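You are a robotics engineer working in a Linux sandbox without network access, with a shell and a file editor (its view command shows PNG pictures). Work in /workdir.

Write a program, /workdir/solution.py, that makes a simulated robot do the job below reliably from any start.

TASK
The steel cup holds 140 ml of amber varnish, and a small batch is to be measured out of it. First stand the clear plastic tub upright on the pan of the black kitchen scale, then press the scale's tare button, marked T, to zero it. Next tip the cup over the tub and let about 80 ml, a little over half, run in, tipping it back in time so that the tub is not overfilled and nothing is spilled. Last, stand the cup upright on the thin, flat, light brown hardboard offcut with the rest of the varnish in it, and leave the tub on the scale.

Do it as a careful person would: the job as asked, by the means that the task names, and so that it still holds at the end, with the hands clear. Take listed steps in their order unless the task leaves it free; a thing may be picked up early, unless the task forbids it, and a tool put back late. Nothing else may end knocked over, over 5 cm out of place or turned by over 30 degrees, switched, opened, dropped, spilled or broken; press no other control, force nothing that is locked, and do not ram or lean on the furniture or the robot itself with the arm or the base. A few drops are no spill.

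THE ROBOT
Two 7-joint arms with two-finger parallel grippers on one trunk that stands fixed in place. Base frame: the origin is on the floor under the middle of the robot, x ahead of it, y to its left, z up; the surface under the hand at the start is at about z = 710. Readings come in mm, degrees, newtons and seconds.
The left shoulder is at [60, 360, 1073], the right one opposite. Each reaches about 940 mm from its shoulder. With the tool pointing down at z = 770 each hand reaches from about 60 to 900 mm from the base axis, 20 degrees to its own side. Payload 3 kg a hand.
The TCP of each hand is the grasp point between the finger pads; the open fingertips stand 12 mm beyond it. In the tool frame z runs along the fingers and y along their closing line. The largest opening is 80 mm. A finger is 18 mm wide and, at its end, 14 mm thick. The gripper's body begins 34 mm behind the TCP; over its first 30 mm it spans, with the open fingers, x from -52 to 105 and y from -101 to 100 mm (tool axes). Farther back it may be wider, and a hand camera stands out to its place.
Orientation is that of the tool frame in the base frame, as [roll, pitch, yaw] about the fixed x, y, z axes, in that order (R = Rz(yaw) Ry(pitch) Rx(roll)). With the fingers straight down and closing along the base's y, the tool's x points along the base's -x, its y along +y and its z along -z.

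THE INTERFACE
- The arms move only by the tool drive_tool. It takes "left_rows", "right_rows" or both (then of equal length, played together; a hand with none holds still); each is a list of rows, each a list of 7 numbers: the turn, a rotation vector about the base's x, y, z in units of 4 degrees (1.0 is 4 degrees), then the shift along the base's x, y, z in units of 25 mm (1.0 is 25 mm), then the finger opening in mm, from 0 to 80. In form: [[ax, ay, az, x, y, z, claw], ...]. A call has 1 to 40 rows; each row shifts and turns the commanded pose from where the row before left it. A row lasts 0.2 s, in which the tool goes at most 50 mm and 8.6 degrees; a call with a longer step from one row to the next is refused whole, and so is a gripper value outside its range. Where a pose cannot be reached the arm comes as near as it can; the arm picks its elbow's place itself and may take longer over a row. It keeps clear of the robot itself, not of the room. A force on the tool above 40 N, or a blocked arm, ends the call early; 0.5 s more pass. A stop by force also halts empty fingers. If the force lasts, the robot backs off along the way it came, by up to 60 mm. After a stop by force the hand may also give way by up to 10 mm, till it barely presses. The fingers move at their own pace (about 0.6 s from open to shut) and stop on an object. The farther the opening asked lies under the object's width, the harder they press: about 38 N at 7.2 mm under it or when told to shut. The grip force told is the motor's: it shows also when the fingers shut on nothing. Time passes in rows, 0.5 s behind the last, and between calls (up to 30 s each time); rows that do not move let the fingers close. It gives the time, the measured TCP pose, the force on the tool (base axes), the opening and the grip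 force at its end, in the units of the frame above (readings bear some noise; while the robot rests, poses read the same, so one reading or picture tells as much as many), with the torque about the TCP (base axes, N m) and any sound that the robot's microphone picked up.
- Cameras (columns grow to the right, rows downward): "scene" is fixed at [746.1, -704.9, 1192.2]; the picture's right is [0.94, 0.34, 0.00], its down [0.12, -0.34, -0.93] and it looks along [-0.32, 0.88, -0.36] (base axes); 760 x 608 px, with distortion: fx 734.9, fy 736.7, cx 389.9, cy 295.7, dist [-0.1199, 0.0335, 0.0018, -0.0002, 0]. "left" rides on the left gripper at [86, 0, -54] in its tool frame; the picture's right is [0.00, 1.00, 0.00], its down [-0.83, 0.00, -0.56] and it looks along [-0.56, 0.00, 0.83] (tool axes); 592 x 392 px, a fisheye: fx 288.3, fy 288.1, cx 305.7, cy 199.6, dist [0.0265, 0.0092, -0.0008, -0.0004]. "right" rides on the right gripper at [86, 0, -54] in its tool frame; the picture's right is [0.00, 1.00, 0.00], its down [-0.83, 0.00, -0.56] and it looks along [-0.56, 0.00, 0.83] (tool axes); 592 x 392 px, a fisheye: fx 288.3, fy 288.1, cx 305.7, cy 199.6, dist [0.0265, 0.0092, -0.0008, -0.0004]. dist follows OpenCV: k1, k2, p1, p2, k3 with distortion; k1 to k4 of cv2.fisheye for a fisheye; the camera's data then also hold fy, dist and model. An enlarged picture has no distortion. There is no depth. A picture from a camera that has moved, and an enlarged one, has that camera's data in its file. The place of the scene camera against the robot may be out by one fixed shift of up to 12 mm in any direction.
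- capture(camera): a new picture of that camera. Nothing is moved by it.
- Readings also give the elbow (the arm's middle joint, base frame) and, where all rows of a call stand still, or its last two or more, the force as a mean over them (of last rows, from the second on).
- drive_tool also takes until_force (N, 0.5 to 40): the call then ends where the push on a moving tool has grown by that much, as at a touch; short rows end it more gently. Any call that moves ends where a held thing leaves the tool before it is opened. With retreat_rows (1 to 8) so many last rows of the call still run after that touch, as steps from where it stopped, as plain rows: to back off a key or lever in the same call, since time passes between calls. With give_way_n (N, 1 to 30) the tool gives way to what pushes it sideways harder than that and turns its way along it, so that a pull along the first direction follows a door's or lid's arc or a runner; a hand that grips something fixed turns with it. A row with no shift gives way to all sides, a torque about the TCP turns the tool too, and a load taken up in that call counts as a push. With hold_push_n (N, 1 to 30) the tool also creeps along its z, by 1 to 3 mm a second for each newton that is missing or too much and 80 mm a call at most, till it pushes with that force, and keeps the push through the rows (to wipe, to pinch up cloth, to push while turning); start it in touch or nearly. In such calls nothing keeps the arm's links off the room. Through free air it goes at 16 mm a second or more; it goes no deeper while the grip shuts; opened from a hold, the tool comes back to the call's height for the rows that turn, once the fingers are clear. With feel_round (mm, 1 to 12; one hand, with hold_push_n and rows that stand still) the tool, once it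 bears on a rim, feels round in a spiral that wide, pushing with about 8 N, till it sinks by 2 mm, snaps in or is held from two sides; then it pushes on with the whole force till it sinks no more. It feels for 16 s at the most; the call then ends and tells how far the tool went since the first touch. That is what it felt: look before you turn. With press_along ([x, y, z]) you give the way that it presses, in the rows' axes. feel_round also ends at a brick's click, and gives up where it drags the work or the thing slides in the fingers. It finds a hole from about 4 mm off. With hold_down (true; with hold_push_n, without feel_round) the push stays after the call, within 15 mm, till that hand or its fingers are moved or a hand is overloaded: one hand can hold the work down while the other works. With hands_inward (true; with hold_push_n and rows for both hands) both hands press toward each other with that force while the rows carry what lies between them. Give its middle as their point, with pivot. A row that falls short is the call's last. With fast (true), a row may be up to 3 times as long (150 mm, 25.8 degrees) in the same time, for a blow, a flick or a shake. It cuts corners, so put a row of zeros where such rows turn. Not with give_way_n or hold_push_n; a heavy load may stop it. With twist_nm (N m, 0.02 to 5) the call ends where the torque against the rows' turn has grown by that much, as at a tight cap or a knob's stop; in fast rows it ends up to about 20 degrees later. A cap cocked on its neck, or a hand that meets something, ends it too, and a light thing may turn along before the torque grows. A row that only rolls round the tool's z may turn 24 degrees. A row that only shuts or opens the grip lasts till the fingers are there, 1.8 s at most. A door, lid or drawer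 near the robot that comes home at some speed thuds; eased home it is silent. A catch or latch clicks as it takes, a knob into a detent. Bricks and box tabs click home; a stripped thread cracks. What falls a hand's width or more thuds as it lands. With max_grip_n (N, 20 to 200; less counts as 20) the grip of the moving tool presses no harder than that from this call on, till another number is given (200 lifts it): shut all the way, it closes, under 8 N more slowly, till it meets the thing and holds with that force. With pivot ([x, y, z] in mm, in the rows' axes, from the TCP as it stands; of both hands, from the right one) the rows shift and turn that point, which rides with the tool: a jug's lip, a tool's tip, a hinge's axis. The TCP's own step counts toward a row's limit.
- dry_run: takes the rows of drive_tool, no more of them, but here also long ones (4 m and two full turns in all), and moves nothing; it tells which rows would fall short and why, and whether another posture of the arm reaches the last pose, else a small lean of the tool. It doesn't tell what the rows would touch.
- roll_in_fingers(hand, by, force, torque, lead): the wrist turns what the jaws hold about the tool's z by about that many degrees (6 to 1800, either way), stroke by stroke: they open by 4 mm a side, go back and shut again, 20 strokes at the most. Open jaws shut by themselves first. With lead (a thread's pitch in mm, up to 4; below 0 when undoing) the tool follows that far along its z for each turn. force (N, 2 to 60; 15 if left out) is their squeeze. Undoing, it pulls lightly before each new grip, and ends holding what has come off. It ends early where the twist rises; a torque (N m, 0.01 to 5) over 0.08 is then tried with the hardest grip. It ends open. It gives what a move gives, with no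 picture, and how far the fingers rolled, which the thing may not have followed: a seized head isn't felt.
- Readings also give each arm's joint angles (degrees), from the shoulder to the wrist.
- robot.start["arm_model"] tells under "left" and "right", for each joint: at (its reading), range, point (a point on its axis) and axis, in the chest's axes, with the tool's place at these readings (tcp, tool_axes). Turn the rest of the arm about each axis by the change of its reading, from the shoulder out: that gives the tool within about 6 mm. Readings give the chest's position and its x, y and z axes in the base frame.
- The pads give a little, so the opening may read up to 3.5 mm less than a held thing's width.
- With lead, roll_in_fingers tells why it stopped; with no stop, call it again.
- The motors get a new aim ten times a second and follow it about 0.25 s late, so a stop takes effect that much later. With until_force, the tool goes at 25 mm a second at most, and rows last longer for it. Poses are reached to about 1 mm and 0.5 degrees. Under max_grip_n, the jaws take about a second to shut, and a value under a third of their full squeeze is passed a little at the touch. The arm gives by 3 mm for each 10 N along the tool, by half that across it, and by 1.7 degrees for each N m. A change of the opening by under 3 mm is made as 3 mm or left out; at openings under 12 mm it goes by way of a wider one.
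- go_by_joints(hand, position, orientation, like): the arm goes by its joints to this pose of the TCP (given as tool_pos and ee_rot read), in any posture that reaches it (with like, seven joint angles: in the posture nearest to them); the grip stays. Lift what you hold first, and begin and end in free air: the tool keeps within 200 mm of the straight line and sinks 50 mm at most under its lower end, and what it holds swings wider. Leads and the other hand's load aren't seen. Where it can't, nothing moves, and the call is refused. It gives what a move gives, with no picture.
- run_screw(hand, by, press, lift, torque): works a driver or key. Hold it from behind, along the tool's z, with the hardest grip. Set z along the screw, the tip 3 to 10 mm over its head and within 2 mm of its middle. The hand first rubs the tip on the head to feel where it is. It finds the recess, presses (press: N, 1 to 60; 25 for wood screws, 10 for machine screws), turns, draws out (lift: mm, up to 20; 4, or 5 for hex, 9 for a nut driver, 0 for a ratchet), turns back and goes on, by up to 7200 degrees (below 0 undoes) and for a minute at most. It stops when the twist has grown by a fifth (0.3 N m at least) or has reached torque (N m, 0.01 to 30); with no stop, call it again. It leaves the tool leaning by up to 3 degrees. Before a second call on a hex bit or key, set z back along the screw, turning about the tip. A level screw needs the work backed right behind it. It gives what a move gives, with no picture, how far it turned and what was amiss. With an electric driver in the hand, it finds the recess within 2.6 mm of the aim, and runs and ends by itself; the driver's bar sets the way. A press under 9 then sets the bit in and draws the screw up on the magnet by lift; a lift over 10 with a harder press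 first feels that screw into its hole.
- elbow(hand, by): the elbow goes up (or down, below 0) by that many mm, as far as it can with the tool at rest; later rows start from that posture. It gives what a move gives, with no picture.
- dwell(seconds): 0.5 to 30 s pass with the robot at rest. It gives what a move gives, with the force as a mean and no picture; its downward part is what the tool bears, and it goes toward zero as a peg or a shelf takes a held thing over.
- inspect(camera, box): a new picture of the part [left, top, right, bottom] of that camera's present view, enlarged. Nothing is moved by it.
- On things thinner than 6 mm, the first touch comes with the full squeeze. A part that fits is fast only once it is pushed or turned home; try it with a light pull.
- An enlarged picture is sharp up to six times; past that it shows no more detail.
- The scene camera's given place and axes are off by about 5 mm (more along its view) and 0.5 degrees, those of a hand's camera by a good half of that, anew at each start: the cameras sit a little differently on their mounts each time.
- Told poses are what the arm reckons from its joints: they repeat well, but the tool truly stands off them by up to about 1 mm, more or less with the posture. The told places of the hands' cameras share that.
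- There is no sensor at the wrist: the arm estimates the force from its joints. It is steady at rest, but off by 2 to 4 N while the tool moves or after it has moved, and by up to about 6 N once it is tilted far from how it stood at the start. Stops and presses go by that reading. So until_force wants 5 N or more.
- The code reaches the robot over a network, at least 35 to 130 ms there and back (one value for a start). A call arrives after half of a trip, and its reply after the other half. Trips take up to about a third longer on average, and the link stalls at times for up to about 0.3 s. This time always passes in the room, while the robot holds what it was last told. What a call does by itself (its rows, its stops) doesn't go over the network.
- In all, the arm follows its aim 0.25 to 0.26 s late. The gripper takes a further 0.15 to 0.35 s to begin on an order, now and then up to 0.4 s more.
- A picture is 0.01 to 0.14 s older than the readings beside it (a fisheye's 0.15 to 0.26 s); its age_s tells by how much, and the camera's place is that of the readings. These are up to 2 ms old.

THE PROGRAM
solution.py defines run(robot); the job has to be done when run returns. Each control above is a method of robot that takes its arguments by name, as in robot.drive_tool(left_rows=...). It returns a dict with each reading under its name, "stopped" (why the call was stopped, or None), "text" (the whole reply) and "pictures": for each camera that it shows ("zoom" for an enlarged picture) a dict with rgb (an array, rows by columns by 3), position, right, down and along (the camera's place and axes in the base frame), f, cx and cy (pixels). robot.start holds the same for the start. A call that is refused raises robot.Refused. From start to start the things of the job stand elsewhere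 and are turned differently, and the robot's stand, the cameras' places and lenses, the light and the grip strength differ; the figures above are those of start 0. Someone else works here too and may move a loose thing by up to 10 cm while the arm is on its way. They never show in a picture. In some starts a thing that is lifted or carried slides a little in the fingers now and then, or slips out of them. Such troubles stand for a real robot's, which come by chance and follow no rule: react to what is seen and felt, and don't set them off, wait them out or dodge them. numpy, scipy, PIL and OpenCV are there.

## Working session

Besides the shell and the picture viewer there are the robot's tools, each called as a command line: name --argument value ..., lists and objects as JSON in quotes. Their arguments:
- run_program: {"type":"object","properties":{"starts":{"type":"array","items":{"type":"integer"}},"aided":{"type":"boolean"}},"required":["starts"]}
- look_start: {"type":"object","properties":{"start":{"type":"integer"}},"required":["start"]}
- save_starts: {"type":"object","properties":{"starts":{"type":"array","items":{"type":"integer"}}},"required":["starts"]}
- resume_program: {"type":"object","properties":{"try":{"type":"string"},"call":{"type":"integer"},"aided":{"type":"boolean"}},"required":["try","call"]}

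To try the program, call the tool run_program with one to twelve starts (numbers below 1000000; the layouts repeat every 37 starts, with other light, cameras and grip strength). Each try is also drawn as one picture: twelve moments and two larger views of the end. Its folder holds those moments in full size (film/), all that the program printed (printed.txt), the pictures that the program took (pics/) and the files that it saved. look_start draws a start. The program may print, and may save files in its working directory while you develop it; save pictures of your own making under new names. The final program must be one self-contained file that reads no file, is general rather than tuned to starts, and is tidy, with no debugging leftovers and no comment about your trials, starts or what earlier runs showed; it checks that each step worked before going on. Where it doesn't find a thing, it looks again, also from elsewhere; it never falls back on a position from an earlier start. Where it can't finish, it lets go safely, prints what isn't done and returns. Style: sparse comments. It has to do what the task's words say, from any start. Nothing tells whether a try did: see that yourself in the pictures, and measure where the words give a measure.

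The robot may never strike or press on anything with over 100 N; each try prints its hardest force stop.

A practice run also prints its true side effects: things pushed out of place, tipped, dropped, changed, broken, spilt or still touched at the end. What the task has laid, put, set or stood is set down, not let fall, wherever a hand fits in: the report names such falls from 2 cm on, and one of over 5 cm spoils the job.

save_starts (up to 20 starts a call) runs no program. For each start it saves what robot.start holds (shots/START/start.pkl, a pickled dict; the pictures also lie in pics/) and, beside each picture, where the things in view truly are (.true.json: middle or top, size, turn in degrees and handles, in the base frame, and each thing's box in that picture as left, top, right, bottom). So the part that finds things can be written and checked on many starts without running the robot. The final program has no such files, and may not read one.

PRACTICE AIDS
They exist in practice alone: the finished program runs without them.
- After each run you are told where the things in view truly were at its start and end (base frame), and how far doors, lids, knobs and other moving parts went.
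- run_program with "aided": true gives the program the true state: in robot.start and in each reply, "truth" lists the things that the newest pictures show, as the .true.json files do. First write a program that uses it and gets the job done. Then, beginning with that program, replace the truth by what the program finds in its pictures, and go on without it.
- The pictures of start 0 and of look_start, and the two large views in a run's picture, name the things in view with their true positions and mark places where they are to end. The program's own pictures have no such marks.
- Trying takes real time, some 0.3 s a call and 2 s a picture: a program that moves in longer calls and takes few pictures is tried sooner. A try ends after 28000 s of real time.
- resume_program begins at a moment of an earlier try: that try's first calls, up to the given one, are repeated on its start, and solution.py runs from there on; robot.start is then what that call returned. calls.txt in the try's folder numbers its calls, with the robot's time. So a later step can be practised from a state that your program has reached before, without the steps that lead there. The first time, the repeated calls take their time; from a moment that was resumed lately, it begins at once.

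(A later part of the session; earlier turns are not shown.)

run_program --starts '[169,177,195,148,201,205,208,211,215,218,220,231]'

```text
start 169: the program ran to its end; ended at 240 s after 190 calls; force stops 0; side effects: none; picture: runs/038_start169/film.png
truly, at the start (base frame, mm): clear plastic tub middle [444.0, -199.0, 732.0], turned 85.0 degrees; kitchen scale pan top [718.0, 120.0, 728.0], turned -90.0 degrees; kitchen scale tare button middle [614.0, 65.0, 729.0], slid to -0.0 (shut 0.0, open 2.0); steel varnish cup middle [488.0, -18.0, 742.0], turned -158.0 degrees; hardboard offcut middle [278.0, 319.0, 712.0], turned -43.0 degrees; vice jaw middle [532.0, 400.0, 780.0], slid to 0.0 (shut 0.0, open 80.0); vice screw bar middle [532.0, 475.0, 756.0], turned to 0.0 degrees (shut 0.0, open 200.0); soldering station switch middle [743.0, -262.0, 744.0], turned to -22.0 degrees (shut -22.0, open 22.0); kitchen scale middle [700.0, 120.0, 719.0], turned -90.0 degrees; soldering iron middle [727.0, -105.0, 752.0], turned 180.0 degrees; paint brush middle [780.0, 360.0, 718.0], turned -177.0 degrees; soldering station middle [820.0, -230.0, 752.0], turned 180.0 degrees; cotton rag middle [573.0, -383.0, 715.0], its own corners [[658.0, -283.0, 711.0], [481.0, -289.0, 714.0], [482.0, -481.0, 713.0], [664.0, -479.0, 712.0]], 87% lying open; soldering iron rest middle [740.0, -105.0, 737.0], turned 180.0 degrees; reel of solder middle [685.0, -15.0, 725.0], turned 180.0 degrees; lid middle [900.0, 110.0, 829.0], turned -90.0 degrees
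truly, at the end (base frame, mm): clear plastic tub middle [717.0, 119.0, 750.0], turned 71.0 degrees; kitchen scale pan top [718.0, 120.0, 728.0], turned -90.0 degrees; kitchen scale tare button middle [614.0, 65.0, 729.0], slid to -0.0 (shut 0.0, open 2.0); steel varnish cup middle [282.0, 328.0, 745.0], turned 158.0 degrees; hardboard offcut middle [278.0, 319.0, 712.0], turned -43.0 degrees; vice jaw middle [532.0, 400.0, 780.0], slid to 0.0 (shut 0.0, open 80.0); vice screw bar middle [532.0, 475.0, 756.0], turned to 0.0 degrees (shut 0.0, open 200.0); cotton rag middle [573.0, -383.0, 715.0], its own corners [[658.0, -283.0, 711.0], [481.0, -289.0, 714.0], [482.0, -481.0, 713.0], [664.0, -479.0, 712.0]], 87% lying open; lab oven heat dial middle [572.0, 790.0, 972.0], turned to -0.0 degrees (shut 0.0, open 270.0); red test prod middle [655.0, -460.0, 718.0], turned 180.0 degrees; wire brush middle [548.0, -689.0, 724.0], turned -94.0 degrees; growler switch middle [668.0, -696.0, 744.0], turned to -22.0 degrees (shut -22.0, open 22.0)
truly, parts that move: kitchen scale tare button slides from 0 (shut) to 2 (open) mm: -0 at the start, -0 to 1.5 on the way, -0 at the end; vice jaw slides from 0 (shut) to 80 (open) mm: 0 at the start, 0 to 0 on the way, 0 at the end; vice screw bar turns from 0 (shut) to 200 (open) degrees: 0 at the start, 0 to 0 on the way, 0 at the end; soldering station switch turns from -22 (shut) to 22 (open) degrees: -22 at the start, -22 to -22 on the way, -22 at the end; lab oven heat dial turns from 0 (shut) to 270 (open) degrees: -0 at the start, -0 to -0 on the way, -0 at the end; growler switch turns from -22 (shut) to 22 (open) degrees: -22 at the start, -22 to -22 on the way, -22 at the end
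Done: the tub holds 92 g, about 71 ml.

start 177: the program ran to its end; ended at 235 s after 184 calls; force stops 0; side effects: none; picture: runs/038_start177/film.png
truly, at the start (base frame, mm): clear plastic tub middle [545.0, -226.0, 732.0], turned 164.0 degrees; kitchen scale pan top [718.0, 20.0, 728.0], turned -90.0 degrees; kitchen scale tare button middle [614.0, -35.0, 729.0], slid to -0.0 (shut 0.0, open 2.0); steel varnish cup middle [506.0, -40.0, 742.0], turned -81.0 degrees; hardboard offcut middle [239.0, 230.0, 712.0], turned 178.0 degrees; vice jaw middle [532.0, 300.0, 780.0], slid to 0.0 (shut 0.0, open 80.0); vice screw bar middle [532.0, 375.0, 756.0], turned to 0.0 degrees (shut 0.0, open 200.0); kitchen scale middle [700.0, 20.0, 719.0], turned -90.0 degrees; soldering station switch middle [743.0, -362.0, 744.0], turned to -22.0 degrees (shut -22.0, open 22.0); cotton rag middle [573.0, -483.0, 715.0], its own corners [[658.0, -383.0, 711.0], [481.0, -389.0, 714.0], [482.0, -581.0, 713.0], [664.0, -579.0, 712.0]], 87% lying open; paint brush middle [780.0, 260.0, 718.0], turned -177.0 degrees; soldering iron middle [727.0, -205.0, 752.0], turned 180.0 degrees; soldering station middle [820.0, -330.0, 752.0], turned 180.0 degrees; red test prod middle [655.0, -560.0, 718.0], turned 180.0 degrees; soldering iron rest middle [740.0, -205.0, 737.0], turned 180.0 degrees; reel of solder middle [685.0, -115.0, 725.0], turned 180.0 degrees
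truly, at the end (base frame, mm): clear plastic tub middle [715.0, 16.0, 750.0], turned 151.0 degrees; kitchen scale pan top [718.0, 20.0, 728.0], turned -90.0 degrees; kitchen scale tare button middle [614.0, -35.0, 729.0], slid to -0.0 (shut 0.0, open 2.0); steel varnish cup middle [245.0, 221.0, 745.0], turned -154.0 degrees; hardboard offcut middle [239.0, 230.0, 712.0], turned 178.0 degrees; vice screw bar middle [532.0, 375.0, 756.0], turned to 0.0 degrees (shut 0.0, open 200.0); vice jaw middle [532.0, 300.0, 780.0], slid to 0.0 (shut 0.0, open 80.0); cotton rag middle [573.0, -483.0, 715.0], its own corners [[658.0, -383.0, 711.0], [481.0, -389.0, 714.0], [482.0, -581.0, 713.0], [664.0, -579.0, 712.0]], 87% lying open; red test prod middle [655.0, -560.0, 718.0], turned 180.0 degrees; soldering station switch middle [743.0, -362.0, 744.0], turned to -22.0 degrees (shut -22.0, open 22.0)
truly, parts that move: kitchen scale tare button slides from 0 (shut) to 2 (open) mm: -0 at the start, -0 to 1.6 on the way, -0 at the end; vice jaw slides from 0 (shut) to 80 (open) mm: 0 at the start, 0 to 0 on the way, 0 at the end; vice screw bar turns from 0 (shut) to 200 (open) degrees: 0 at the start, 0 to 0 on the way, 0 at the end; soldering station switch turns from -22 (shut) to 22 (open) degrees: -22 at the start, -22 to -22 on the way, -22 at the end
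Done: the tub holds 93 g, about 72 ml.

start 195: the program ran to its end; ended at 236 s after 190 calls; force stops 0; side effects: none; picture: runs/038_start195/film.png
truly, at the start (base frame, mm): clear plastic tub middle [461.0, -138.0, 732.0], turned 130.0 degrees; kitchen scale pan top [718.0, 120.0, 728.0], turned -90.0 degrees; kitchen scale tare button middle [614.0, 65.0, 729.0], slid to -0.0 (shut 0.0, open 2.0); steel varnish cup middle [533.0, 17.0, 742.0], turned -12.0 degrees; hardboard offcut middle [319.0, 297.0, 712.0], turned 58.0 degrees; vice jaw middle [532.0, 400.0, 780.0], slid to 0.0 (shut 0.0, open 80.0); kitchen scale middle [700.0, 120.0, 719.0], turned -90.0 degrees; soldering station switch middle [743.0, -262.0, 744.0], turned to -22.0 degrees (shut -22.0, open 22.0); soldering iron middle [727.0, -105.0, 752.0], turned 180.0 degrees; vice screw bar middle [532.0, 475.0, 756.0], turned to 0.0 degrees (shut 0.0, open 200.0); soldering iron rest middle [740.0, -105.0, 737.0], turned 180.0 degrees; soldering station middle [820.0, -230.0, 752.0], turned 180.0 degrees; reel of solder middle [685.0, -15.0, 725.0], turned 180.0 degrees; cotton rag middle [573.0, -383.0, 715.0], its own corners [[658.0, -283.0, 711.0], [481.0, -289.0, 714.0], [482.0, -481.0, 713.0], [664.0, -479.0, 712.0]], 87% lying open; paint brush middle [780.0, 360.0, 718.0], turned -177.0 degrees; lid middle [900.0, 110.0, 829.0], turned -90.0 degrees
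truly, at the end (base frame, mm): clear plastic tub middle [716.0, 116.0, 750.0], turned 114.0 degrees; kitchen scale pan top [718.0, 120.0, 728.0], turned -90.0 degrees; kitchen scale tare button middle [614.0, 65.0, 729.0], slid to -0.0 (shut 0.0, open 2.0); steel varnish cup middle [309.0, 295.0, 745.0], turned -64.0 degrees; hardboard offcut middle [319.0, 297.0, 712.0], turned 58.0 degrees; vice jaw middle [532.0, 400.0, 780.0], slid to 0.0 (shut 0.0, open 80.0); vice screw bar middle [532.0, 475.0, 756.0], turned to 0.0 degrees (shut 0.0, open 200.0); cotton rag middle [573.0, -383.0, 715.0], its own corners [[658.0, -283.0, 711.0], [481.0, -289.0, 714.0], [482.0, -481.0, 713.0], [664.0, -479.0, 712.0]], 87% lying open; red test prod middle [655.0, -460.0, 718.0], turned 180.0 degrees; wire brush middle [548.0, -689.0, 724.0], turned -94.0 degrees; growler switch middle [668.0, -696.0, 744.0], turned to -22.0 degrees (shut -22.0, open 22.0)
truly, parts that move: kitchen scale tare button slides from 0 (shut) to 2 (open) mm: -0 at the start, -0 to 1.6 on the way, -0 at the end; vice jaw slides from 0 (shut) to 80 (open) mm: 0 at the start, 0 to 0 on the way, 0 at the end; soldering station switch turns from -22 (shut) to 22 (open) degrees: -22 at the start, -22 to -22 on the way, -22 at the end; vice screw bar turns from 0 (shut) to 200 (open) degrees: 0 at the start, 0 to 0 on the way, 0 at the end; growler switch turns from -22 (shut) to 22 (open) degrees: -22 at the start, -22 to -22 on the way, -22 at the end
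Done: the tub holds 93 g, about 72 ml.

start 148: the program ran to its end; ended at 229 s after 186 calls; force stops 0; side effects: none; picture: runs/038_start148/film.png
truly, at the start (base frame, mm): clear plastic tub middle [478.0, -98.0, 732.0], turned 102.0 degrees; kitchen scale pan top [718.0, 70.0, 728.0], turned -90.0 degrees; kitchen scale tare button middle [614.0, 15.0, 729.0], slid to -0.0 (shut 0.0, open 2.0); steel varnish cup middle [593.0, -76.0, 742.0], turned 2.0 degrees; hardboard offcut middle [322.0, 162.0, 712.0], turned -140.0 degrees; vice jaw middle [532.0, 350.0, 780.0], slid to 0.0 (shut 0.0, open 80.0); vice screw bar middle [532.0, 425.0, 756.0], turned to 0.0 degrees (shut 0.0, open 200.0); soldering iron middle [727.0, -155.0, 752.0], turned 180.0 degrees; reel of solder middle [685.0, -65.0, 725.0], turned 180.0 degrees; kitchen scale middle [700.0, 70.0, 719.0], turned -90.0 degrees; soldering iron rest middle [740.0, -155.0, 737.0], turned 180.0 degrees; soldering station switch middle [743.0, -312.0, 744.0], turned to -22.0 degrees (shut -22.0, open 22.0); cotton rag middle [573.0, -433.0, 715.0], its own corners [[658.0, -333.0, 711.0], [481.0, -339.0, 714.0], [482.0, -531.0, 713.0], [664.0, -529.0, 712.0]], 87% lying open; paint brush middle [780.0, 310.0, 718.0], turned -177.0 degrees; soldering station middle [820.0, -280.0, 752.0], turned 180.0 degrees
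truly, at the end (base frame, mm): clear plastic tub middle [715.0, 69.0, 750.0], turned 88.0 degrees; kitchen scale pan top [718.0, 70.0, 728.0], turned -90.0 degrees; kitchen scale tare button middle [614.0, 15.0, 729.0], slid to -0.0 (shut 0.0, open 2.0); steel varnish cup middle [329.0, 160.0, 745.0], turned 3.0 degrees; hardboard offcut middle [322.0, 162.0, 712.0], turned -140.0 degrees; vice jaw middle [532.0, 350.0, 780.0], slid to 0.0 (shut 0.0, open 80.0); vice screw bar middle [532.0, 425.0, 756.0], turned to 0.0 degrees (shut 0.0, open 200.0); cotton rag middle [573.0, -433.0, 715.0], its own corners [[658.0, -333.0, 711.0], [481.0, -339.0, 714.0], [482.0, -531.0, 713.0], [664.0, -529.0, 712.0]], 87% lying open; lab oven heat dial middle [572.0, 740.0, 972.0], turned to -0.0 degrees (shut 0.0, open 270.0); red test prod middle [655.0, -510.0, 718.0], turned 180.0 degrees; wire brush middle [548.0, -739.0, 724.0], turned -94.0 degrees
truly, parts that move: kitchen scale tare button slides from 0 (shut) to 2 (open) mm: -0 at the start, -0 to 1.5 on the way, -0 at the end; vice jaw slides from 0 (shut) to 80 (open) mm: 0 at the start, 0 to 0 on the way, 0 at the end; vice screw bar turns from 0 (shut) to 200 (open) degrees: 0 at the start, 0 to 0 on the way, 0 at the end; soldering station switch turns from -22 (shut) to 22 (open) degrees: -22 at the start, -22 to -22 on the way, -22 at the end; lab oven heat dial turns from 0 (shut) to 270 (open) degrees: -0 at the start, -0 to -0 on the way, -0 at the end
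Done: the tub holds 93 g, about 72 ml.

start 201: the program ran to its end; ended at 235 s after 185 calls; force stops 0; side effects: none; picture: runs/038_start201/film.png
truly, at the start (base frame, mm): clear plastic tub middle [495.0, -281.0, 732.0], turned -14.0 degrees; kitchen scale pan top [718.0, 20.0, 728.0], turned -90.0 degrees; kitchen scale tare button middle [614.0, -35.0, 729.0], slid to -0.0 (shut 0.0, open 2.0); steel varnish cup middle [495.0, -37.0, 742.0], turned 113.0 degrees; hardboard offcut middle [361.0, 244.0, 712.0], turned 57.0 degrees; vice jaw middle [532.0, 300.0, 780.0], slid to 0.0 (shut 0.0, open 80.0); cotton rag middle [573.0, -483.0, 715.0], its own corners [[658.0, -383.0, 711.0], [481.0, -389.0, 714.0], [482.0, -581.0, 713.0], [665.0, -579.0, 712.0]], 87% lying open; soldering station switch middle [743.0, -362.0, 744.0], turned to -22.0 degrees (shut -22.0, open 22.0); vice screw bar middle [532.0, 375.0, 756.0], turned to 0.0 degrees (shut 0.0, open 200.0); soldering iron middle [727.0, -205.0, 752.0], turned 180.0 degrees; kitchen scale middle [700.0, 20.0, 719.0], turned -90.0 degrees; red test prod middle [655.0, -560.0, 718.0], turned 180.0 degrees; soldering iron rest middle [740.0, -205.0, 737.0], turned 180.0 degrees; soldering station middle [820.0, -330.0, 752.0], turned 180.0 degrees; reel of solder middle [685.0, -115.0, 725.0], turned -180.0 degrees; paint brush middle [780.0, 260.0, 718.0], turned -177.0 degrees
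truly, at the end (base frame, mm): clear plastic tub middle [716.0, 19.0, 750.0], turned -29.0 degrees; kitchen scale pan top [718.0, 20.0, 728.0], turned -90.0 degrees; kitchen scale tare button middle [614.0, -35.0, 729.0], slid to -0.0 (shut 0.0, open 2.0); steel varnish cup middle [352.0, 242.0, 745.0], turned 78.0 degrees; hardboard offcut middle [361.0, 244.0, 712.0], turned 57.0 degrees; vice screw bar middle [532.0, 375.0, 756.0], turned to 0.0 degrees (shut 0.0, open 200.0); vice jaw middle [532.0, 300.0, 780.0], slid to 0.0 (shut 0.0, open 80.0); cotton rag middle [573.0, -483.0, 715.0], its own corners [[658.0, -383.0, 711.0], [481.0, -389.0, 714.0], [482.0, -581.0, 713.0], [665.0, -579.0, 712.0]], 87% lying open; red test prod middle [655.0, -560.0, 718.0], turned 180.0 degrees; soldering station switch middle [743.0, -362.0, 744.0], turned to -22.0 degrees (shut -22.0, open 22.0)
truly, parts that move: kitchen scale tare button slides from 0 (shut) to 2 (open) mm: -0 at the start, -0 to 1.4 on the way, -0 at the end; vice jaw slides from 0 (shut) to 80 (open) mm: 0 at the start, 0 to 0 on the way, 0 at the end; soldering station switch turns from -22 (shut) to 22 (open) degrees: -22 at the start, -22 to -22 on the way, -22 at the end; vice screw bar turns from 0 (shut) to 200 (open) degrees: 0 at the start, 0 to 0 on the way, 0 at the end
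Done: the tub holds 93 g, about 72 ml.

start 205: the program ran to its end; ended at 224 s after 186 calls; force stops 0; side effects: none; picture: runs/038_start205/film.png
truly, at the start (base frame, mm): clear plastic tub middle [577.0, -200.0, 732.0], turned 102.0 degrees; kitchen scale pan top [768.0, 70.0, 728.0], turned -90.0 degrees; kitchen scale tare button middle [664.0, 15.0, 729.0], slid to -0.0 (shut 0.0, open 2.0); steel varnish cup middle [570.0, 5.0, 742.0], turned 64.0 degrees; hardboard offcut middle [383.0, 179.0, 712.0], turned -115.0 degrees; vice jaw middle [582.0, 350.0, 780.0], slid to 0.0 (shut 0.0, open 80.0); vice screw bar middle [582.0, 425.0, 756.0], turned to 0.0 degrees (shut 0.0, open 200.0); soldering station switch middle [793.0, -312.0, 744.0], turned to -22.0 degrees (shut -22.0, open 22.0); soldering iron middle [777.0, -155.0, 752.0], turned 180.0 degrees; cotton rag middle [623.0, -433.0, 715.0], its own corners [[708.0, -333.0, 711.0], [531.0, -339.0, 714.0], [532.0, -531.0, 713.0], [714.0, -530.0, 712.0]], 87% lying open; kitchen scale middle [750.0, 70.0, 719.0], turned -90.0 degrees; soldering iron rest middle [790.0, -155.0, 737.0], turned 180.0 degrees; reel of solder middle [735.0, -65.0, 725.0], turned 180.0 degrees; soldering station middle [870.0, -280.0, 752.0], turned 180.0 degrees; paint brush middle [830.0, 310.0, 718.0], turned -177.0 degrees
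truly, at the end (base frame, mm): clear plastic tub middle [767.0, 69.0, 750.0], turned 87.0 degrees; kitchen scale pan top [768.0, 70.0, 728.0], turned -90.0 degrees; kitchen scale tare button middle [664.0, 15.0, 729.0], slid to -0.0 (shut 0.0, open 2.0); steel varnish cup middle [391.0, 179.0, 745.0], turned 63.0 degrees; hardboard offcut middle [383.0, 179.0, 712.0], turned -115.0 degrees; vice jaw middle [582.0, 350.0, 780.0], slid to 0.0 (shut 0.0, open 80.0); vice screw bar middle [582.0, 425.0, 756.0], turned to 0.0 degrees (shut 0.0, open 200.0); cotton rag middle [623.0, -433.0, 715.0], its own corners [[708.0, -333.0, 711.0], [531.0, -339.0, 714.0], [532.0, -531.0, 713.0], [714.0, -530.0, 712.0]], 87% lying open; lab oven heat dial middle [622.0, 740.0, 972.0], turned to -0.0 degrees (shut 0.0, open 270.0); red test prod middle [705.0, -510.0, 718.0], turned 180.0 degrees; wire brush middle [598.0, -739.0, 724.0], turned -94.0 degrees
truly, parts that move: kitchen scale tare button slides from 0 (shut) to 2 (open) mm: -0 at the start, -0 to 1.3 on the way, -0 at the end; vice jaw slides from 0 (shut) to 80 (open) mm: 0 at the start, 0 to 0 on the way, 0 at the end; vice screw bar turns from 0 (shut) to 200 (open) degrees: 0 at the start, 0 to 0 on the way, 0 at the end; soldering station switch turns from -22 (shut) to 22 (open) degrees: -22 at the start, -22 to -22 on the way, -22 at the end; lab oven heat dial turns from 0 (shut) to 270 (open) degrees: -0 at the start, -0 to -0 on the way, -0 at the end
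Done: the tub holds 93 g, about 72 ml.

start 208: the program ran to its end; ended at 247 s after 188 calls; force stops 0; side effects: none; picture: runs/038_start208/film.png
truly, at the start (base frame, mm): clear plastic tub middle [506.0, -290.0, 732.0], turned 62.0 degrees; kitchen scale pan top [768.0, 20.0, 728.0], turned -90.0 degrees; kitchen scale tare button middle [664.0, -35.0, 729.0], slid to -0.0 (shut 0.0, open 2.0); steel varnish cup middle [582.0, -158.0, 742.0], turned -168.0 degrees; hardboard offcut middle [375.0, 63.0, 712.0], turned -136.0 degrees; vice jaw middle [582.0, 300.0, 780.0], slid to 0.0 (shut 0.0, open 80.0); kitchen scale middle [750.0, 20.0, 719.0], turned -90.0 degrees; vice screw bar middle [582.0, 375.0, 756.0], turned to 0.0 degrees (shut 0.0, open 200.0); cotton rag middle [623.0, -483.0, 715.0], its own corners [[708.0, -383.0, 711.0], [531.0, -389.0, 714.0], [532.0, -581.0, 713.0], [714.0, -580.0, 712.0]], 87% lying open; paint brush middle [830.0, 260.0, 718.0], turned -177.0 degrees; lid middle [950.0, 10.0, 829.0], turned -90.0 degrees; reel of solder middle [735.0, -115.0, 725.0], turned 180.0 degrees; soldering station switch middle [793.0, -362.0, 744.0], turned to -22.0 degrees (shut -22.0, open 22.0)
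truly, at the end (base frame, mm): clear plastic tub middle [776.0, 24.0, 750.0], turned 48.0 degrees; kitchen scale pan top [768.0, 20.0, 728.0], turned -90.0 degrees; kitchen scale tare button middle [664.0, -35.0, 729.0], slid to -0.0 (shut 0.0, open 2.0); steel varnish cup middle [383.0, 60.0, 745.0], turned -170.0 degrees; hardboard offcut middle [375.0, 63.0, 712.0], turned -136.0 degrees; vice screw bar middle [582.0, 375.0, 756.0], turned to 0.0 degrees (shut 0.0, open 200.0); vice jaw middle [582.0, 300.0, 780.0], slid to 0.0 (shut 0.0, open 80.0); lab oven heat dial middle [622.0, 690.0, 972.0], turned to -0.0 degrees (shut 0.0, open 270.0); cotton rag middle [623.0, -483.0, 715.0], its own corners [[708.0, -383.0, 711.0], [531.0, -389.0, 714.0], [532.0, -581.0, 713.0], [714.0, -580.0, 712.0]], 87% lying open; red test prod middle [705.0, -560.0, 718.0], turned 180.0 degrees
truly, parts that move: kitchen scale tare button slides from 0 (shut) to 2 (open) mm: -0 at the start, -0 to 1.5 on the way, -0 at the end; vice jaw slides from 0 (shut) to 80 (open) mm: 0 at the start, 0 to 0 on the way, 0 at the end; vice screw bar turns from 0 (shut) to 200 (open) degrees: 0 at the start, 0 to 0 on the way, 0 at the end; soldering station switch turns from -22 (shut) to 22 (open) degrees: -22 at the start, -22 to -22 on the way, -22 at the end; lab oven heat dial turns from 0 (shut) to 270 (open) degrees: -0 at the start, -0 to -0 on the way, -0 at the end
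Done: the tub holds 92 g, about 71 ml.

start 211: the program ran to its end; ended at 213 s after 177 calls; force stops 0; side effects: none; picture: runs/038_start211/film.png
truly, at the start (base frame, mm): clear plastic tub middle [489.0, -144.0, 732.0], turned 76.0 degrees; kitchen scale pan top [718.0, 70.0, 728.0], turned -90.0 degrees; kitchen scale tare button middle [614.0, 15.0, 729.0], slid to -0.0 (shut 0.0, open 2.0); steel varnish cup middle [476.0, -5.0, 742.0], turned 70.0 degrees; hardboard offcut middle [345.0, 177.0, 712.0], turned 48.0 degrees; vice jaw middle [532.0, 350.0, 780.0], slid to 0.0 (shut 0.0, open 80.0); vice screw bar middle [532.0, 425.0, 756.0], turned to 0.0 degrees (shut 0.0, open 200.0); soldering station switch middle [743.0, -312.0, 744.0], turned to -22.0 degrees (shut -22.0, open 22.0); soldering iron middle [727.0, -155.0, 752.0], turned 180.0 degrees; cotton rag middle [573.0, -433.0, 715.0], its own corners [[658.0, -333.0, 711.0], [481.0, -339.0, 714.0], [482.0, -531.0, 713.0], [664.0, -529.0, 712.0]], 87% lying open; kitchen scale middle [700.0, 70.0, 719.0], turned -90.0 degrees; soldering iron rest middle [740.0, -155.0, 737.0], turned 180.0 degrees; soldering station middle [820.0, -280.0, 752.0], turned 180.0 degrees; reel of solder middle [685.0, -65.0, 725.0], turned 180.0 degrees; paint brush middle [780.0, 310.0, 718.0], turned -177.0 degrees
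truly, at the end (base frame, mm): clear plastic tub middle [714.0, 68.0, 750.0], turned 64.0 degrees; kitchen scale pan top [718.0, 70.0, 728.0], turned -90.0 degrees; kitchen scale tare button middle [614.0, 15.0, 729.0], slid to -0.0 (shut 0.0, open 2.0); steel varnish cup middle [335.0, 177.0, 745.0], turned 70.0 degrees; hardboard offcut middle [345.0, 177.0, 712.0], turned 48.0 degrees; vice jaw middle [532.0, 350.0, 780.0], slid to 0.0 (shut 0.0, open 80.0); vice screw bar middle [532.0, 425.0, 756.0], turned to 0.0 degrees (shut 0.0, open 200.0); cotton rag middle [573.0, -433.0, 715.0], its own corners [[658.0, -333.0, 711.0], [481.0, -339.0, 714.0], [482.0, -531.0, 713.0], [664.0, -529.0, 712.0]], 87% lying open; lab oven heat dial middle [572.0, 740.0, 972.0], turned to -0.0 degrees (shut 0.0, open 270.0); red test prod middle [655.0, -510.0, 718.0], turned 180.0 degrees; wire brush middle [548.0, -739.0, 724.0], turned -94.0 degrees
truly, parts that move: kitchen scale tare button slides from 0 (shut) to 2 (open) mm: -0 at the start, -0 to 1.5 on the way, -0 at the end; vice jaw slides from 0 (shut) to 80 (open) mm: 0 at the start, 0 to 0 on the way, 0 at the end; vice screw bar turns from 0 (shut) to 200 (open) degrees: 0 at the start, 0 to 0 on the way, 0 at the end; soldering station switch turns from -22 (shut) to 22 (open) degrees: -22 at the start, -22 to -22 on the way, -22 at the end; lab oven heat dial turns from 0 (shut) to 270 (open) degrees: -0 at the start, -0 to -0 on the way, -0 at the end
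Done: the tub holds 92 g, about 71 ml.

start 215: the program ran to its end; ended at 257 s after 203 calls; force stops 0; side effects: none; picture: runs/038_start215/film.png
truly, at the start (base frame, mm): clear plastic tub middle [614.0, -268.0, 732.0], turned 90.0 degrees; kitchen scale pan top [718.0, 70.0, 728.0], turned -90.0 degrees; kitchen scale tare button middle [614.0, 15.0, 729.0], slid to -0.0 (shut 0.0, open 2.0); steel varnish cup middle [536.0, -89.0, 742.0], turned -134.0 degrees; hardboard offcut middle [328.0, 46.0, 712.0], turned -95.0 degrees; cotton rag middle [573.0, -433.0, 715.0], its own corners [[658.0, -333.0, 711.0], [481.0, -339.0, 714.0], [482.0, -531.0, 713.0], [665.0, -529.0, 712.0]], 87% lying open; soldering station switch middle [743.0, -312.0, 744.0], turned to -22.0 degrees (shut -22.0, open 22.0); kitchen scale middle [700.0, 70.0, 719.0], turned -90.0 degrees; vice jaw middle [532.0, 350.0, 780.0], slid to 0.0 (shut 0.0, open 80.0); lid middle [900.0, 60.0, 829.0], turned -90.0 degrees; red test prod middle [655.0, -510.0, 718.0], turned 180.0 degrees; soldering iron middle [727.0, -155.0, 752.0], turned 180.0 degrees; soldering iron rest middle [740.0, -155.0, 737.0], turned 180.0 degrees; soldering station middle [820.0, -280.0, 752.0], turned 180.0 degrees; reel of solder middle [685.0, -65.0, 725.0], turned -180.0 degrees; paint brush middle [780.0, 310.0, 718.0], turned -177.0 degrees
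truly, at the end (base frame, mm): clear plastic tub middle [715.0, 69.0, 750.0], turned 76.0 degrees; kitchen scale pan top [718.0, 70.0, 728.0], turned -90.0 degrees; kitchen scale tare button middle [614.0, 15.0, 729.0], slid to -0.0 (shut 0.0, open 2.0); steel varnish cup middle [337.0, 51.0, 745.0], turned -136.0 degrees; hardboard offcut middle [328.0, 46.0, 712.0], turned -95.0 degrees; vice jaw middle [532.0, 350.0, 780.0], slid to 0.0 (shut 0.0, open 80.0); vice screw bar middle [532.0, 425.0, 756.0], turned to 0.0 degrees (shut 0.0, open 200.0); cotton rag middle [573.0, -433.0, 715.0], its own corners [[658.0, -333.0, 711.0], [481.0, -339.0, 714.0], [482.0, -531.0, 713.0], [665.0, -529.0, 712.0]], 87% lying open; red test prod middle [655.0, -510.0, 718.0], turned 180.0 degrees; wire brush middle [548.0, -738.0, 724.0], turned -94.0 degrees
truly, parts that move: kitchen scale tare button slides from 0 (shut) to 2 (open) mm: -0 at the start, -0 to 1.3 on the way, -0 at the end; soldering station switch turns from -22 (shut) to 22 (open) degrees: -22 at the start, -22 to -22 on the way, -22 at the end; vice jaw slides from 0 (shut) to 80 (open) mm: 0 at the start, 0 to 0 on the way, 0 at the end; vice screw bar turns from 0 (shut) to 200 (open) degrees: 0 at the start, 0 to 0 on the way, 0 at the end
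Done: the tub holds 92 g, about 71 ml.

start 218: the program ran to its end; ended at 246 s after 203 calls; force stops 0; side effects: none; picture: runs/038_start218/film.png
truly, at the start (base frame, mm): clear plastic tub middle [540.0, -120.0, 732.0], turned 79.0 degrees; kitchen scale pan top [718.0, 70.0, 728.0], turned -90.0 degrees; kitchen scale tare button middle [614.0, 15.0, 729.0], slid to -0.0 (shut 0.0, open 2.0); steel varnish cup middle [505.0, 24.0, 742.0], turned -149.0 degrees; hardboard offcut middle [331.0, 84.0, 712.0], turned -77.0 degrees; vice jaw middle [532.0, 350.0, 780.0], slid to 0.0 (shut 0.0, open 80.0); vice screw bar middle [532.0, 425.0, 756.0], turned to 0.0 degrees (shut 0.0, open 200.0); soldering station switch middle [743.0, -312.0, 744.0], turned to -22.0 degrees (shut -22.0, open 22.0); soldering iron middle [727.0, -155.0, 752.0], turned 180.0 degrees; cotton rag middle [573.0, -433.0, 715.0], its own corners [[658.0, -333.0, 711.0], [481.0, -339.0, 714.0], [482.0, -531.0, 713.0], [664.0, -529.0, 712.0]], 87% lying open; kitchen scale middle [700.0, 70.0, 719.0], turned -90.0 degrees; soldering station middle [820.0, -280.0, 752.0], turned 180.0 degrees; soldering iron rest middle [740.0, -155.0, 737.0], turned 180.0 degrees; reel of solder middle [685.0, -65.0, 725.0], turned 180.0 degrees; paint brush middle [780.0, 310.0, 718.0], turned -177.0 degrees; red test prod middle [655.0, -510.0, 718.0], turned 180.0 degrees
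truly, at the end (base frame, mm): clear plastic tub middle [715.0, 68.0, 750.0], turned 44.0 degrees; kitchen scale pan top [718.0, 70.0, 728.0], turned -90.0 degrees; kitchen scale tare button middle [614.0, 15.0, 729.0], slid to -0.0 (shut 0.0, open 2.0); steel varnish cup middle [337.0, 90.0, 745.0], turned -147.0 degrees; hardboard offcut middle [331.0, 84.0, 712.0], turned -77.0 degrees; vice jaw middle [532.0, 350.0, 780.0], slid to 0.0 (shut 0.0, open 80.0); vice screw bar middle [532.0, 425.0, 756.0], turned to 0.0 degrees (shut 0.0, open 200.0); cotton rag middle [573.0, -433.0, 715.0], its own corners [[658.0, -333.0, 711.0], [481.0, -339.0, 714.0], [482.0, -531.0, 713.0], [664.0, -529.0, 712.0]], 87% lying open; red test prod middle [655.0, -510.0, 718.0], turned 180.0 degrees; wire brush middle [548.0, -739.0, 724.0], turned -94.0 degrees
truly, parts that move: kitchen scale tare button slides from 0 (shut) to 2 (open) mm: -0 at the start, -0 to 1.4 on the way, -0 at the end; vice jaw slides from 0 (shut) to 80 (open) mm: 0 at the start, 0 to 0 on the way, 0 at the end; vice screw bar turns from 0 (shut) to 200 (open) degrees: 0 at the start, 0 to 0 on the way, 0 at the end; soldering station switch turns from -22 (shut) to 22 (open) degrees: -22 at the start, -22 to -22 on the way, -22 at the end
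Done: the tub holds 92 g, about 71 ml.

start 220: the program ran to its end; ended at 215 s after 176 calls; force stops 0; side effects: none; picture: runs/038_start220/film.png
truly, at the start (base frame, mm): clear plastic tub middle [483.0, -201.0, 732.0], turned -112.0 degrees; kitchen scale pan top [718.0, 70.0, 728.0], turned -90.0 degrees; kitchen scale tare button middle [614.0, 15.0, 729.0], slid to -0.0 (shut 0.0, open 2.0); steel varnish cup middle [490.0, -38.0, 742.0], turned -72.0 degrees; hardboard offcut middle [301.0, 183.0, 712.0], turned 99.0 degrees; kitchen scale middle [700.0, 70.0, 719.0], turned -90.0 degrees; soldering station switch middle [743.0, -312.0, 744.0], turned to -22.0 degrees (shut -22.0, open 22.0); vice jaw middle [532.0, 350.0, 780.0], slid to 0.0 (shut 0.0, open 80.0); soldering iron middle [727.0, -155.0, 752.0], turned 180.0 degrees; lid middle [900.0, 60.0, 829.0], turned -90.0 degrees; soldering station middle [820.0, -280.0, 752.0], turned 180.0 degrees; soldering iron rest middle [740.0, -155.0, 737.0], turned 180.0 degrees; paint brush middle [780.0, 310.0, 718.0], turned -177.0 degrees; cotton rag middle [573.0, -433.0, 715.0], its own corners [[658.0, -333.0, 711.0], [481.0, -339.0, 714.0], [482.0, -531.0, 713.0], [664.0, -529.0, 712.0]], 87% lying open; reel of solder middle [685.0, -65.0, 725.0], turned 180.0 degrees; tin of insulating varnish middle [900.0, 60.0, 768.0], turned -90.0 degrees
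truly, at the end (base frame, mm): clear plastic tub middle [714.0, 69.0, 750.0], turned -130.0 degrees; kitchen scale pan top [718.0, 70.0, 728.0], turned -90.0 degrees; kitchen scale tare button middle [614.0, 15.0, 729.0], slid to -0.0 (shut 0.0, open 2.0); steel varnish cup middle [297.0, 176.0, 745.0], turned -69.0 degrees; hardboard offcut middle [301.0, 183.0, 712.0], turned 99.0 degrees; vice jaw middle [532.0, 350.0, 780.0], slid to 0.0 (shut 0.0, open 80.0); vice screw bar middle [532.0, 425.0, 756.0], turned to 0.0 degrees (shut 0.0, open 200.0); cotton rag middle [573.0, -433.0, 715.0], its own corners [[658.0, -333.0, 711.0], [481.0, -339.0, 714.0], [482.0, -531.0, 713.0], [664.0, -529.0, 712.0]], 87% lying open; lab oven heat dial middle [572.0, 740.0, 972.0], turned to -0.0 degrees (shut 0.0, open 270.0); red test prod middle [655.0, -510.0, 718.0], turned 180.0 degrees; wire brush middle [548.0, -739.0, 724.0], turned -94.0 degrees
truly, parts that move: kitchen scale tare button slides from 0 (shut) to 2 (open) mm: -0 at the start, -0 to 1.6 on the way, -0 at the end; soldering station switch turns from -22 (shut) to 22 (open) degrees: -22 at the start, -22 to -22 on the way, -22 at the end; vice jaw slides from 0 (shut) to 80 (open) mm: 0 at the start, 0 to 0 on the way, 0 at the end; vice screw bar turns from 0 (shut) to 200 (open) degrees: 0 at the start, 0 to 0 on the way, 0 at the end; lab oven heat dial turns from 0 (shut) to 270 (open) degrees: -0 at the start, -0 to -0 on the way, -0 at the end
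Done: the tub holds 92 g, about 71 ml.

start 231: the program ran to its end; ended at 223 s after 184 calls; force stops 0; side effects: none; picture: runs/038_start231/film.png
truly, at the start (base frame, mm): clear plastic tub middle [500.0, -200.0, 732.0], turned -18.0 degrees; kitchen scale pan top [768.0, 70.0, 728.0], turned -90.0 degrees; kitchen scale tare button middle [664.0, 15.0, 729.0], slid to -0.0 (shut 0.0, open 2.0); steel varnish cup middle [583.0, -11.0, 742.0], turned 0.0 degrees; hardboard offcut middle [379.0, 293.0, 712.0], turned 171.0 degrees; vice jaw middle [582.0, 350.0, 780.0], slid to 0.0 (shut 0.0, open 80.0); vice screw bar middle [582.0, 425.0, 756.0], turned to 0.0 degrees (shut 0.0, open 200.0); kitchen scale middle [750.0, 70.0, 719.0], turned -90.0 degrees; soldering station switch middle [793.0, -312.0, 744.0], turned to -22.0 degrees (shut -22.0, open 22.0); cotton rag middle [623.0, -433.0, 715.0], its own corners [[708.0, -333.0, 711.0], [531.0, -339.0, 714.0], [532.0, -531.0, 713.0], [714.0, -530.0, 712.0]], 87% lying open; soldering iron middle [777.0, -155.0, 752.0], turned 180.0 degrees; reel of solder middle [735.0, -65.0, 725.0], turned 180.0 degrees; soldering iron rest middle [790.0, -155.0, 737.0], turned 180.0 degrees; paint brush middle [830.0, 310.0, 718.0], turned -177.0 degrees; soldering station middle [870.0, -280.0, 752.0], turned 180.0 degrees; lid middle [950.0, 60.0, 829.0], turned -90.0 degrees
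truly, at the end (base frame, mm): clear plastic tub middle [768.0, 66.0, 750.0], turned -33.0 degrees; kitchen scale pan top [768.0, 70.0, 728.0], turned -90.0 degrees; kitchen scale tare button middle [664.0, 15.0, 729.0], slid to -0.0 (shut 0.0, open 2.0); steel varnish cup middle [384.0, 285.0, 745.0], turned 0.0 degrees; hardboard offcut middle [379.0, 293.0, 712.0], turned 171.0 degrees; vice jaw middle [582.0, 350.0, 780.0], slid to 0.0 (shut 0.0, open 80.0); vice screw bar middle [582.0, 425.0, 756.0], turned to 0.0 degrees (shut 0.0, open 200.0); cotton rag middle [623.0, -433.0, 715.0], its own corners [[708.0, -333.0, 711.0], [531.0, -339.0, 714.0], [532.0, -531.0, 713.0], [714.0, -530.0, 712.0]], 87% lying open; red test prod middle [705.0, -510.0, 718.0], turned 180.0 degrees
truly, parts that move: kitchen scale tare button slides from 0 (shut) to 2 (open) mm: -0 at the start, -0 to 1.4 on the way, -0 at the end; vice jaw slides from 0 (shut) to 80 (open) mm: 0 at the start, 0 to 0 on the way, 0 at the end; vice screw bar turns from 0 (shut) to 200 (open) degrees: 0 at the start, 0 to 0 on the way, 0 at the end; soldering station switch turns from -22 (shut) to 22 (open) degrees: -22 at the start, -22 to -22 on the way, -22 at the end
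Done: the tub holds 93 g, about 72 ml.
```

```bash
cd /workdir; for s in 169 177 195 148 201 205 208 211 215 218 220 231; do echo -n "$s: "; python3 - $s <<'E'
import sys
L=[l.split() for l in open(f'/workdir/runs/038_start{sys.argv[1]}/calls.txt') if l[0].isdigit()]
print([round(float(l[1])) for l in L if l[3]=='capture'])
E
done; ls runs/038_start215/pics | head -70 | tr '\n' ' '
python - <<'E'
import glob,cv2,numpy as np
rows=[]
for s in (169,177,195,148,201,205,208,211,215,218,220,231):
    z=sorted(glob.glob(f'/workdir/runs/038_start{s}/pics/*zoom*.png')); l=sorted(glob.glob(f'/workdir/runs/038_start{s}/pics/*left*.png'))
    a,b,c=(cv2.imread(f) for f in (z[0],z[-1],l[-1]))
    im=np.hstack([cv2.resize(a,(150,150),interpolation=cv2.INTER_AREA),cv2.resize(b,(150,150),interpolation=cv2.INTER_AREA),cv2.resize(c[20:270,180:430],(150,150),interpolation=cv2.INTER_AREA)])
    cv2.putText(im,str(s),(2,14),0,0.5,(0,255,255),1); rows.append(im)
cv2.imwrite('/tmp/a.jpg',np.vstack([np.hstack(rows[i:i+3]) for i in range(0,12,3)]))
E
```

```text
169: [3, 6, 14, 20, 22, 29, 34, 37, 40, 55, 68, 71, 84, 98, 100, 118, 123, 222, 237]
177: [3, 6, 14, 18, 20, 34, 48, 50, 66, 80, 82, 99, 104, 216, 231]
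195: [3, 6, 14, 18, 21, 34, 46, 48, 60, 74, 77, 94, 98, 217, 233]
148: [3, 6, 13, 18, 20, 34, 46, 49, 63, 78, 80, 96, 101, 212, 226]
201: [3, 6, 13, 19, 21, 36, 50, 53, 67, 81, 83, 100, 104, 219, 232]
205: [3, 6, 14, 18, 20, 34, 46, 48, 62, 76, 78, 94, 98, 207, 220]
208: [3, 7, 15, 20, 23, 38, 52, 54, 68, 83, 86, 106, 108, 125, 130, 229, 243]
211: [3, 6, 14, 18, 20, 34, 46, 49, 63, 76, 79, 96, 100, 196, 210]
215: [3, 6, 14, 19, 22, 36, 50, 52, 65, 80, 82, 104, 107, 123, 128, 239, 253]
218: [3, 6, 13, 18, 20, 25, 29, 34, 38, 41, 53, 66, 69, 82, 96, 98, 114, 118, 229, 242]
220: [3, 6, 13, 18, 20, 33, 46, 48, 63, 77, 79, 95, 100, 198, 211]
231: [3, 6, 13, 18, 21, 34, 46, 48, 61, 75, 78, 93, 98, 206, 219]
000_left.json 000_left.png 000_right.json 000_right.png 000_scene.json 000_scene.png 003_left.json 003_left.png 007_right.json 007_right.png 012_right.json 012_right.png 016_right.json 016_right.png 019_right.json 019_right.png 028_right.json 028_right.png 039_right.json 039_right.png 042_right.json 042_right.png 053_right.json 053_right.png 056_zoom.json 056_zoom.png 058_zoom.json 058_zoom.png 065_left.json 065_left.png 068_left.json 068_left.png 087_left.json 087_left.png 090_left.json 090_left.png 100_right.json 100_right.png 102_zoom.json 102_zoom.png 105_zoom.json 105_zoom.png 107_left.json 107_left.png 108_zoom.json 108_zoom.png 110_zoom.json 110_zoom.png 114_zoom.json 114_zoom.png 117_zoom.json 117_zoom.png 120_zoom.json 120_zoom.png 124_zoom.json 124_zoom.png 127_zoom.json 127_zoom.png 130_zoom.json 130_zoom.png 134_zoom.json 134_zoom.png 137_zoom.json 137_zoom.png 139_zoom.json 139_zoom.png 143_zoom.json 143_zoom.png 145_zoom.json 145_zoom.png 
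```

View /tmp/a.jpg

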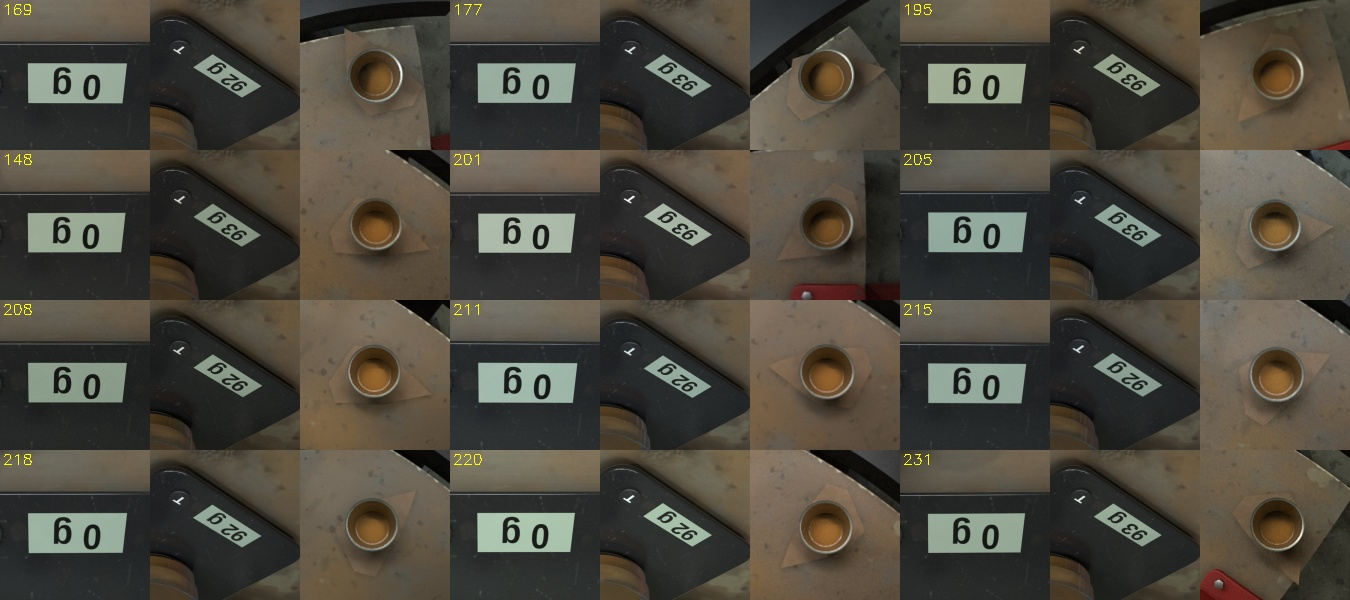

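```bash
cd /workdir; python - <<'E'
import glob,cv2,numpy as np,os
rows=[]
for s,cam,sl in ((169,'right',slice(3,9)),(218,'right',slice(3,9)),(208,'left',slice(2,8)),(215,'left',slice(2,8))):
    fs=sorted(glob.glob(f'/workdir/runs/038_start{s}/pics/*_{cam}.png'))[sl]; r=[]
    for f in fs[:5]:
        im=cv2.resize(cv2.imread(f),(355,235),interpolation=cv2.INTER_AREA); cv2.putText(im,f'{s} '+os.path.basename(f)[:3],(2,14),0,0.5,(0,255,255),1); r.append(im)
    rows.append(np.hstack(r))
cv2.imwrite('/tmp/a.jpg',np.vstack(rows))
E
for s in 169 218; do sed -n 14,34p runs/038_start$s/calls.txt | tr '\n' ';'; echo; done; for s in 208 215; do sed -n 66,92p runs/038_start$s/calls.txt | tr '\n' ';'; echo; done
```

```text
14 21.0 s drive_tool;15 22.1 s dwell;16 22.2 s capture;17 23.5 s drive_tool;18 24.3 s drive_tool;19 27.9 s drive_tool;20 29.0 s dwell;21 29.1 s capture;22 33.2 s drive_tool;23 34.3 s dwell;24 34.4 s capture;25 35.8 s drive_tool;26 36.9 s dwell;27 37.0 s capture;28 38.4 s drive_tool;29 39.5 s dwell;30 39.6 s capture;31 40.4 s drive_tool;32 43.2 s drive_tool;33 46.8 s drive_tool;34 48.6 s drive_tool;
14 18.7 s drive_tool;15 19.8 s dwell;16 19.8 s capture;17 21.0 s drive_tool;18 21.8 s drive_tool;19 24.1 s drive_tool;20 25.2 s dwell;21 25.2 s capture;22 28.3 s drive_tool;23 29.4 s dwell;24 29.4 s capture;25 30.7 s drive_tool;26 33.3 s drive_tool;27 34.3 s dwell;28 34.4 s capture;29 37.2 s drive_tool;30 38.2 s dwell;31 38.3 s capture;32 39.9 s drive_tool;33 41.0 s dwell;34 41.0 s capture;
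66 103.7 s drive_tool;67 104.5 s drive_tool;68 105.7 s dwell;69 105.8 s capture;70 107.0 s drive_tool;71 108.1 s dwell;72 108.3 s capture;73 109.2 s drive_tool;74 112.6 s drive_tool;75 114.3 s drive_tool;76 116.7 s drive_tool;77 121.0 s drive_tool;78 124.0 s drive_tool;79 125.2 s dwell;80 125.3 s capture;81 127.0 s dwell;82 127.1 s inspect;83 128.6 s dwell;84 128.7 s inspect;85 129.9 s dwell;86 130.1 s capture;87 130.7 s inspect;88 132.8 s drive_tool;89 132.9 s inspect;90 135.9 s drive_tool;91 137.4 s dwell;92 137.5 s inspect;
66 100.8 s drive_tool;67 101.6 s drive_tool;68 102.4 s drive_tool;69 103.2 s drive_tool;70 104.3 s dwell;71 104.5 s capture;72 105.6 s drive_tool;73 106.7 s dwell;74 106.8 s capture;75 107.7 s drive_tool;76 111.1 s drive_tool;77 112.7 s drive_tool;78 115.1 s drive_tool;79 118.9 s drive_tool;80 122.2 s drive_tool;81 123.3 s dwell;82 123.4 s capture;83 125.0 s dwell;84 125.1 s inspect;85 126.6 s dwell;86 126.7 s inspect;87 127.9 s dwell;88 128.0 s capture;89 128.6 s inspect;90 130.6 s drive_tool;91 130.7 s inspect;92 133.6 s drive_tool;
```

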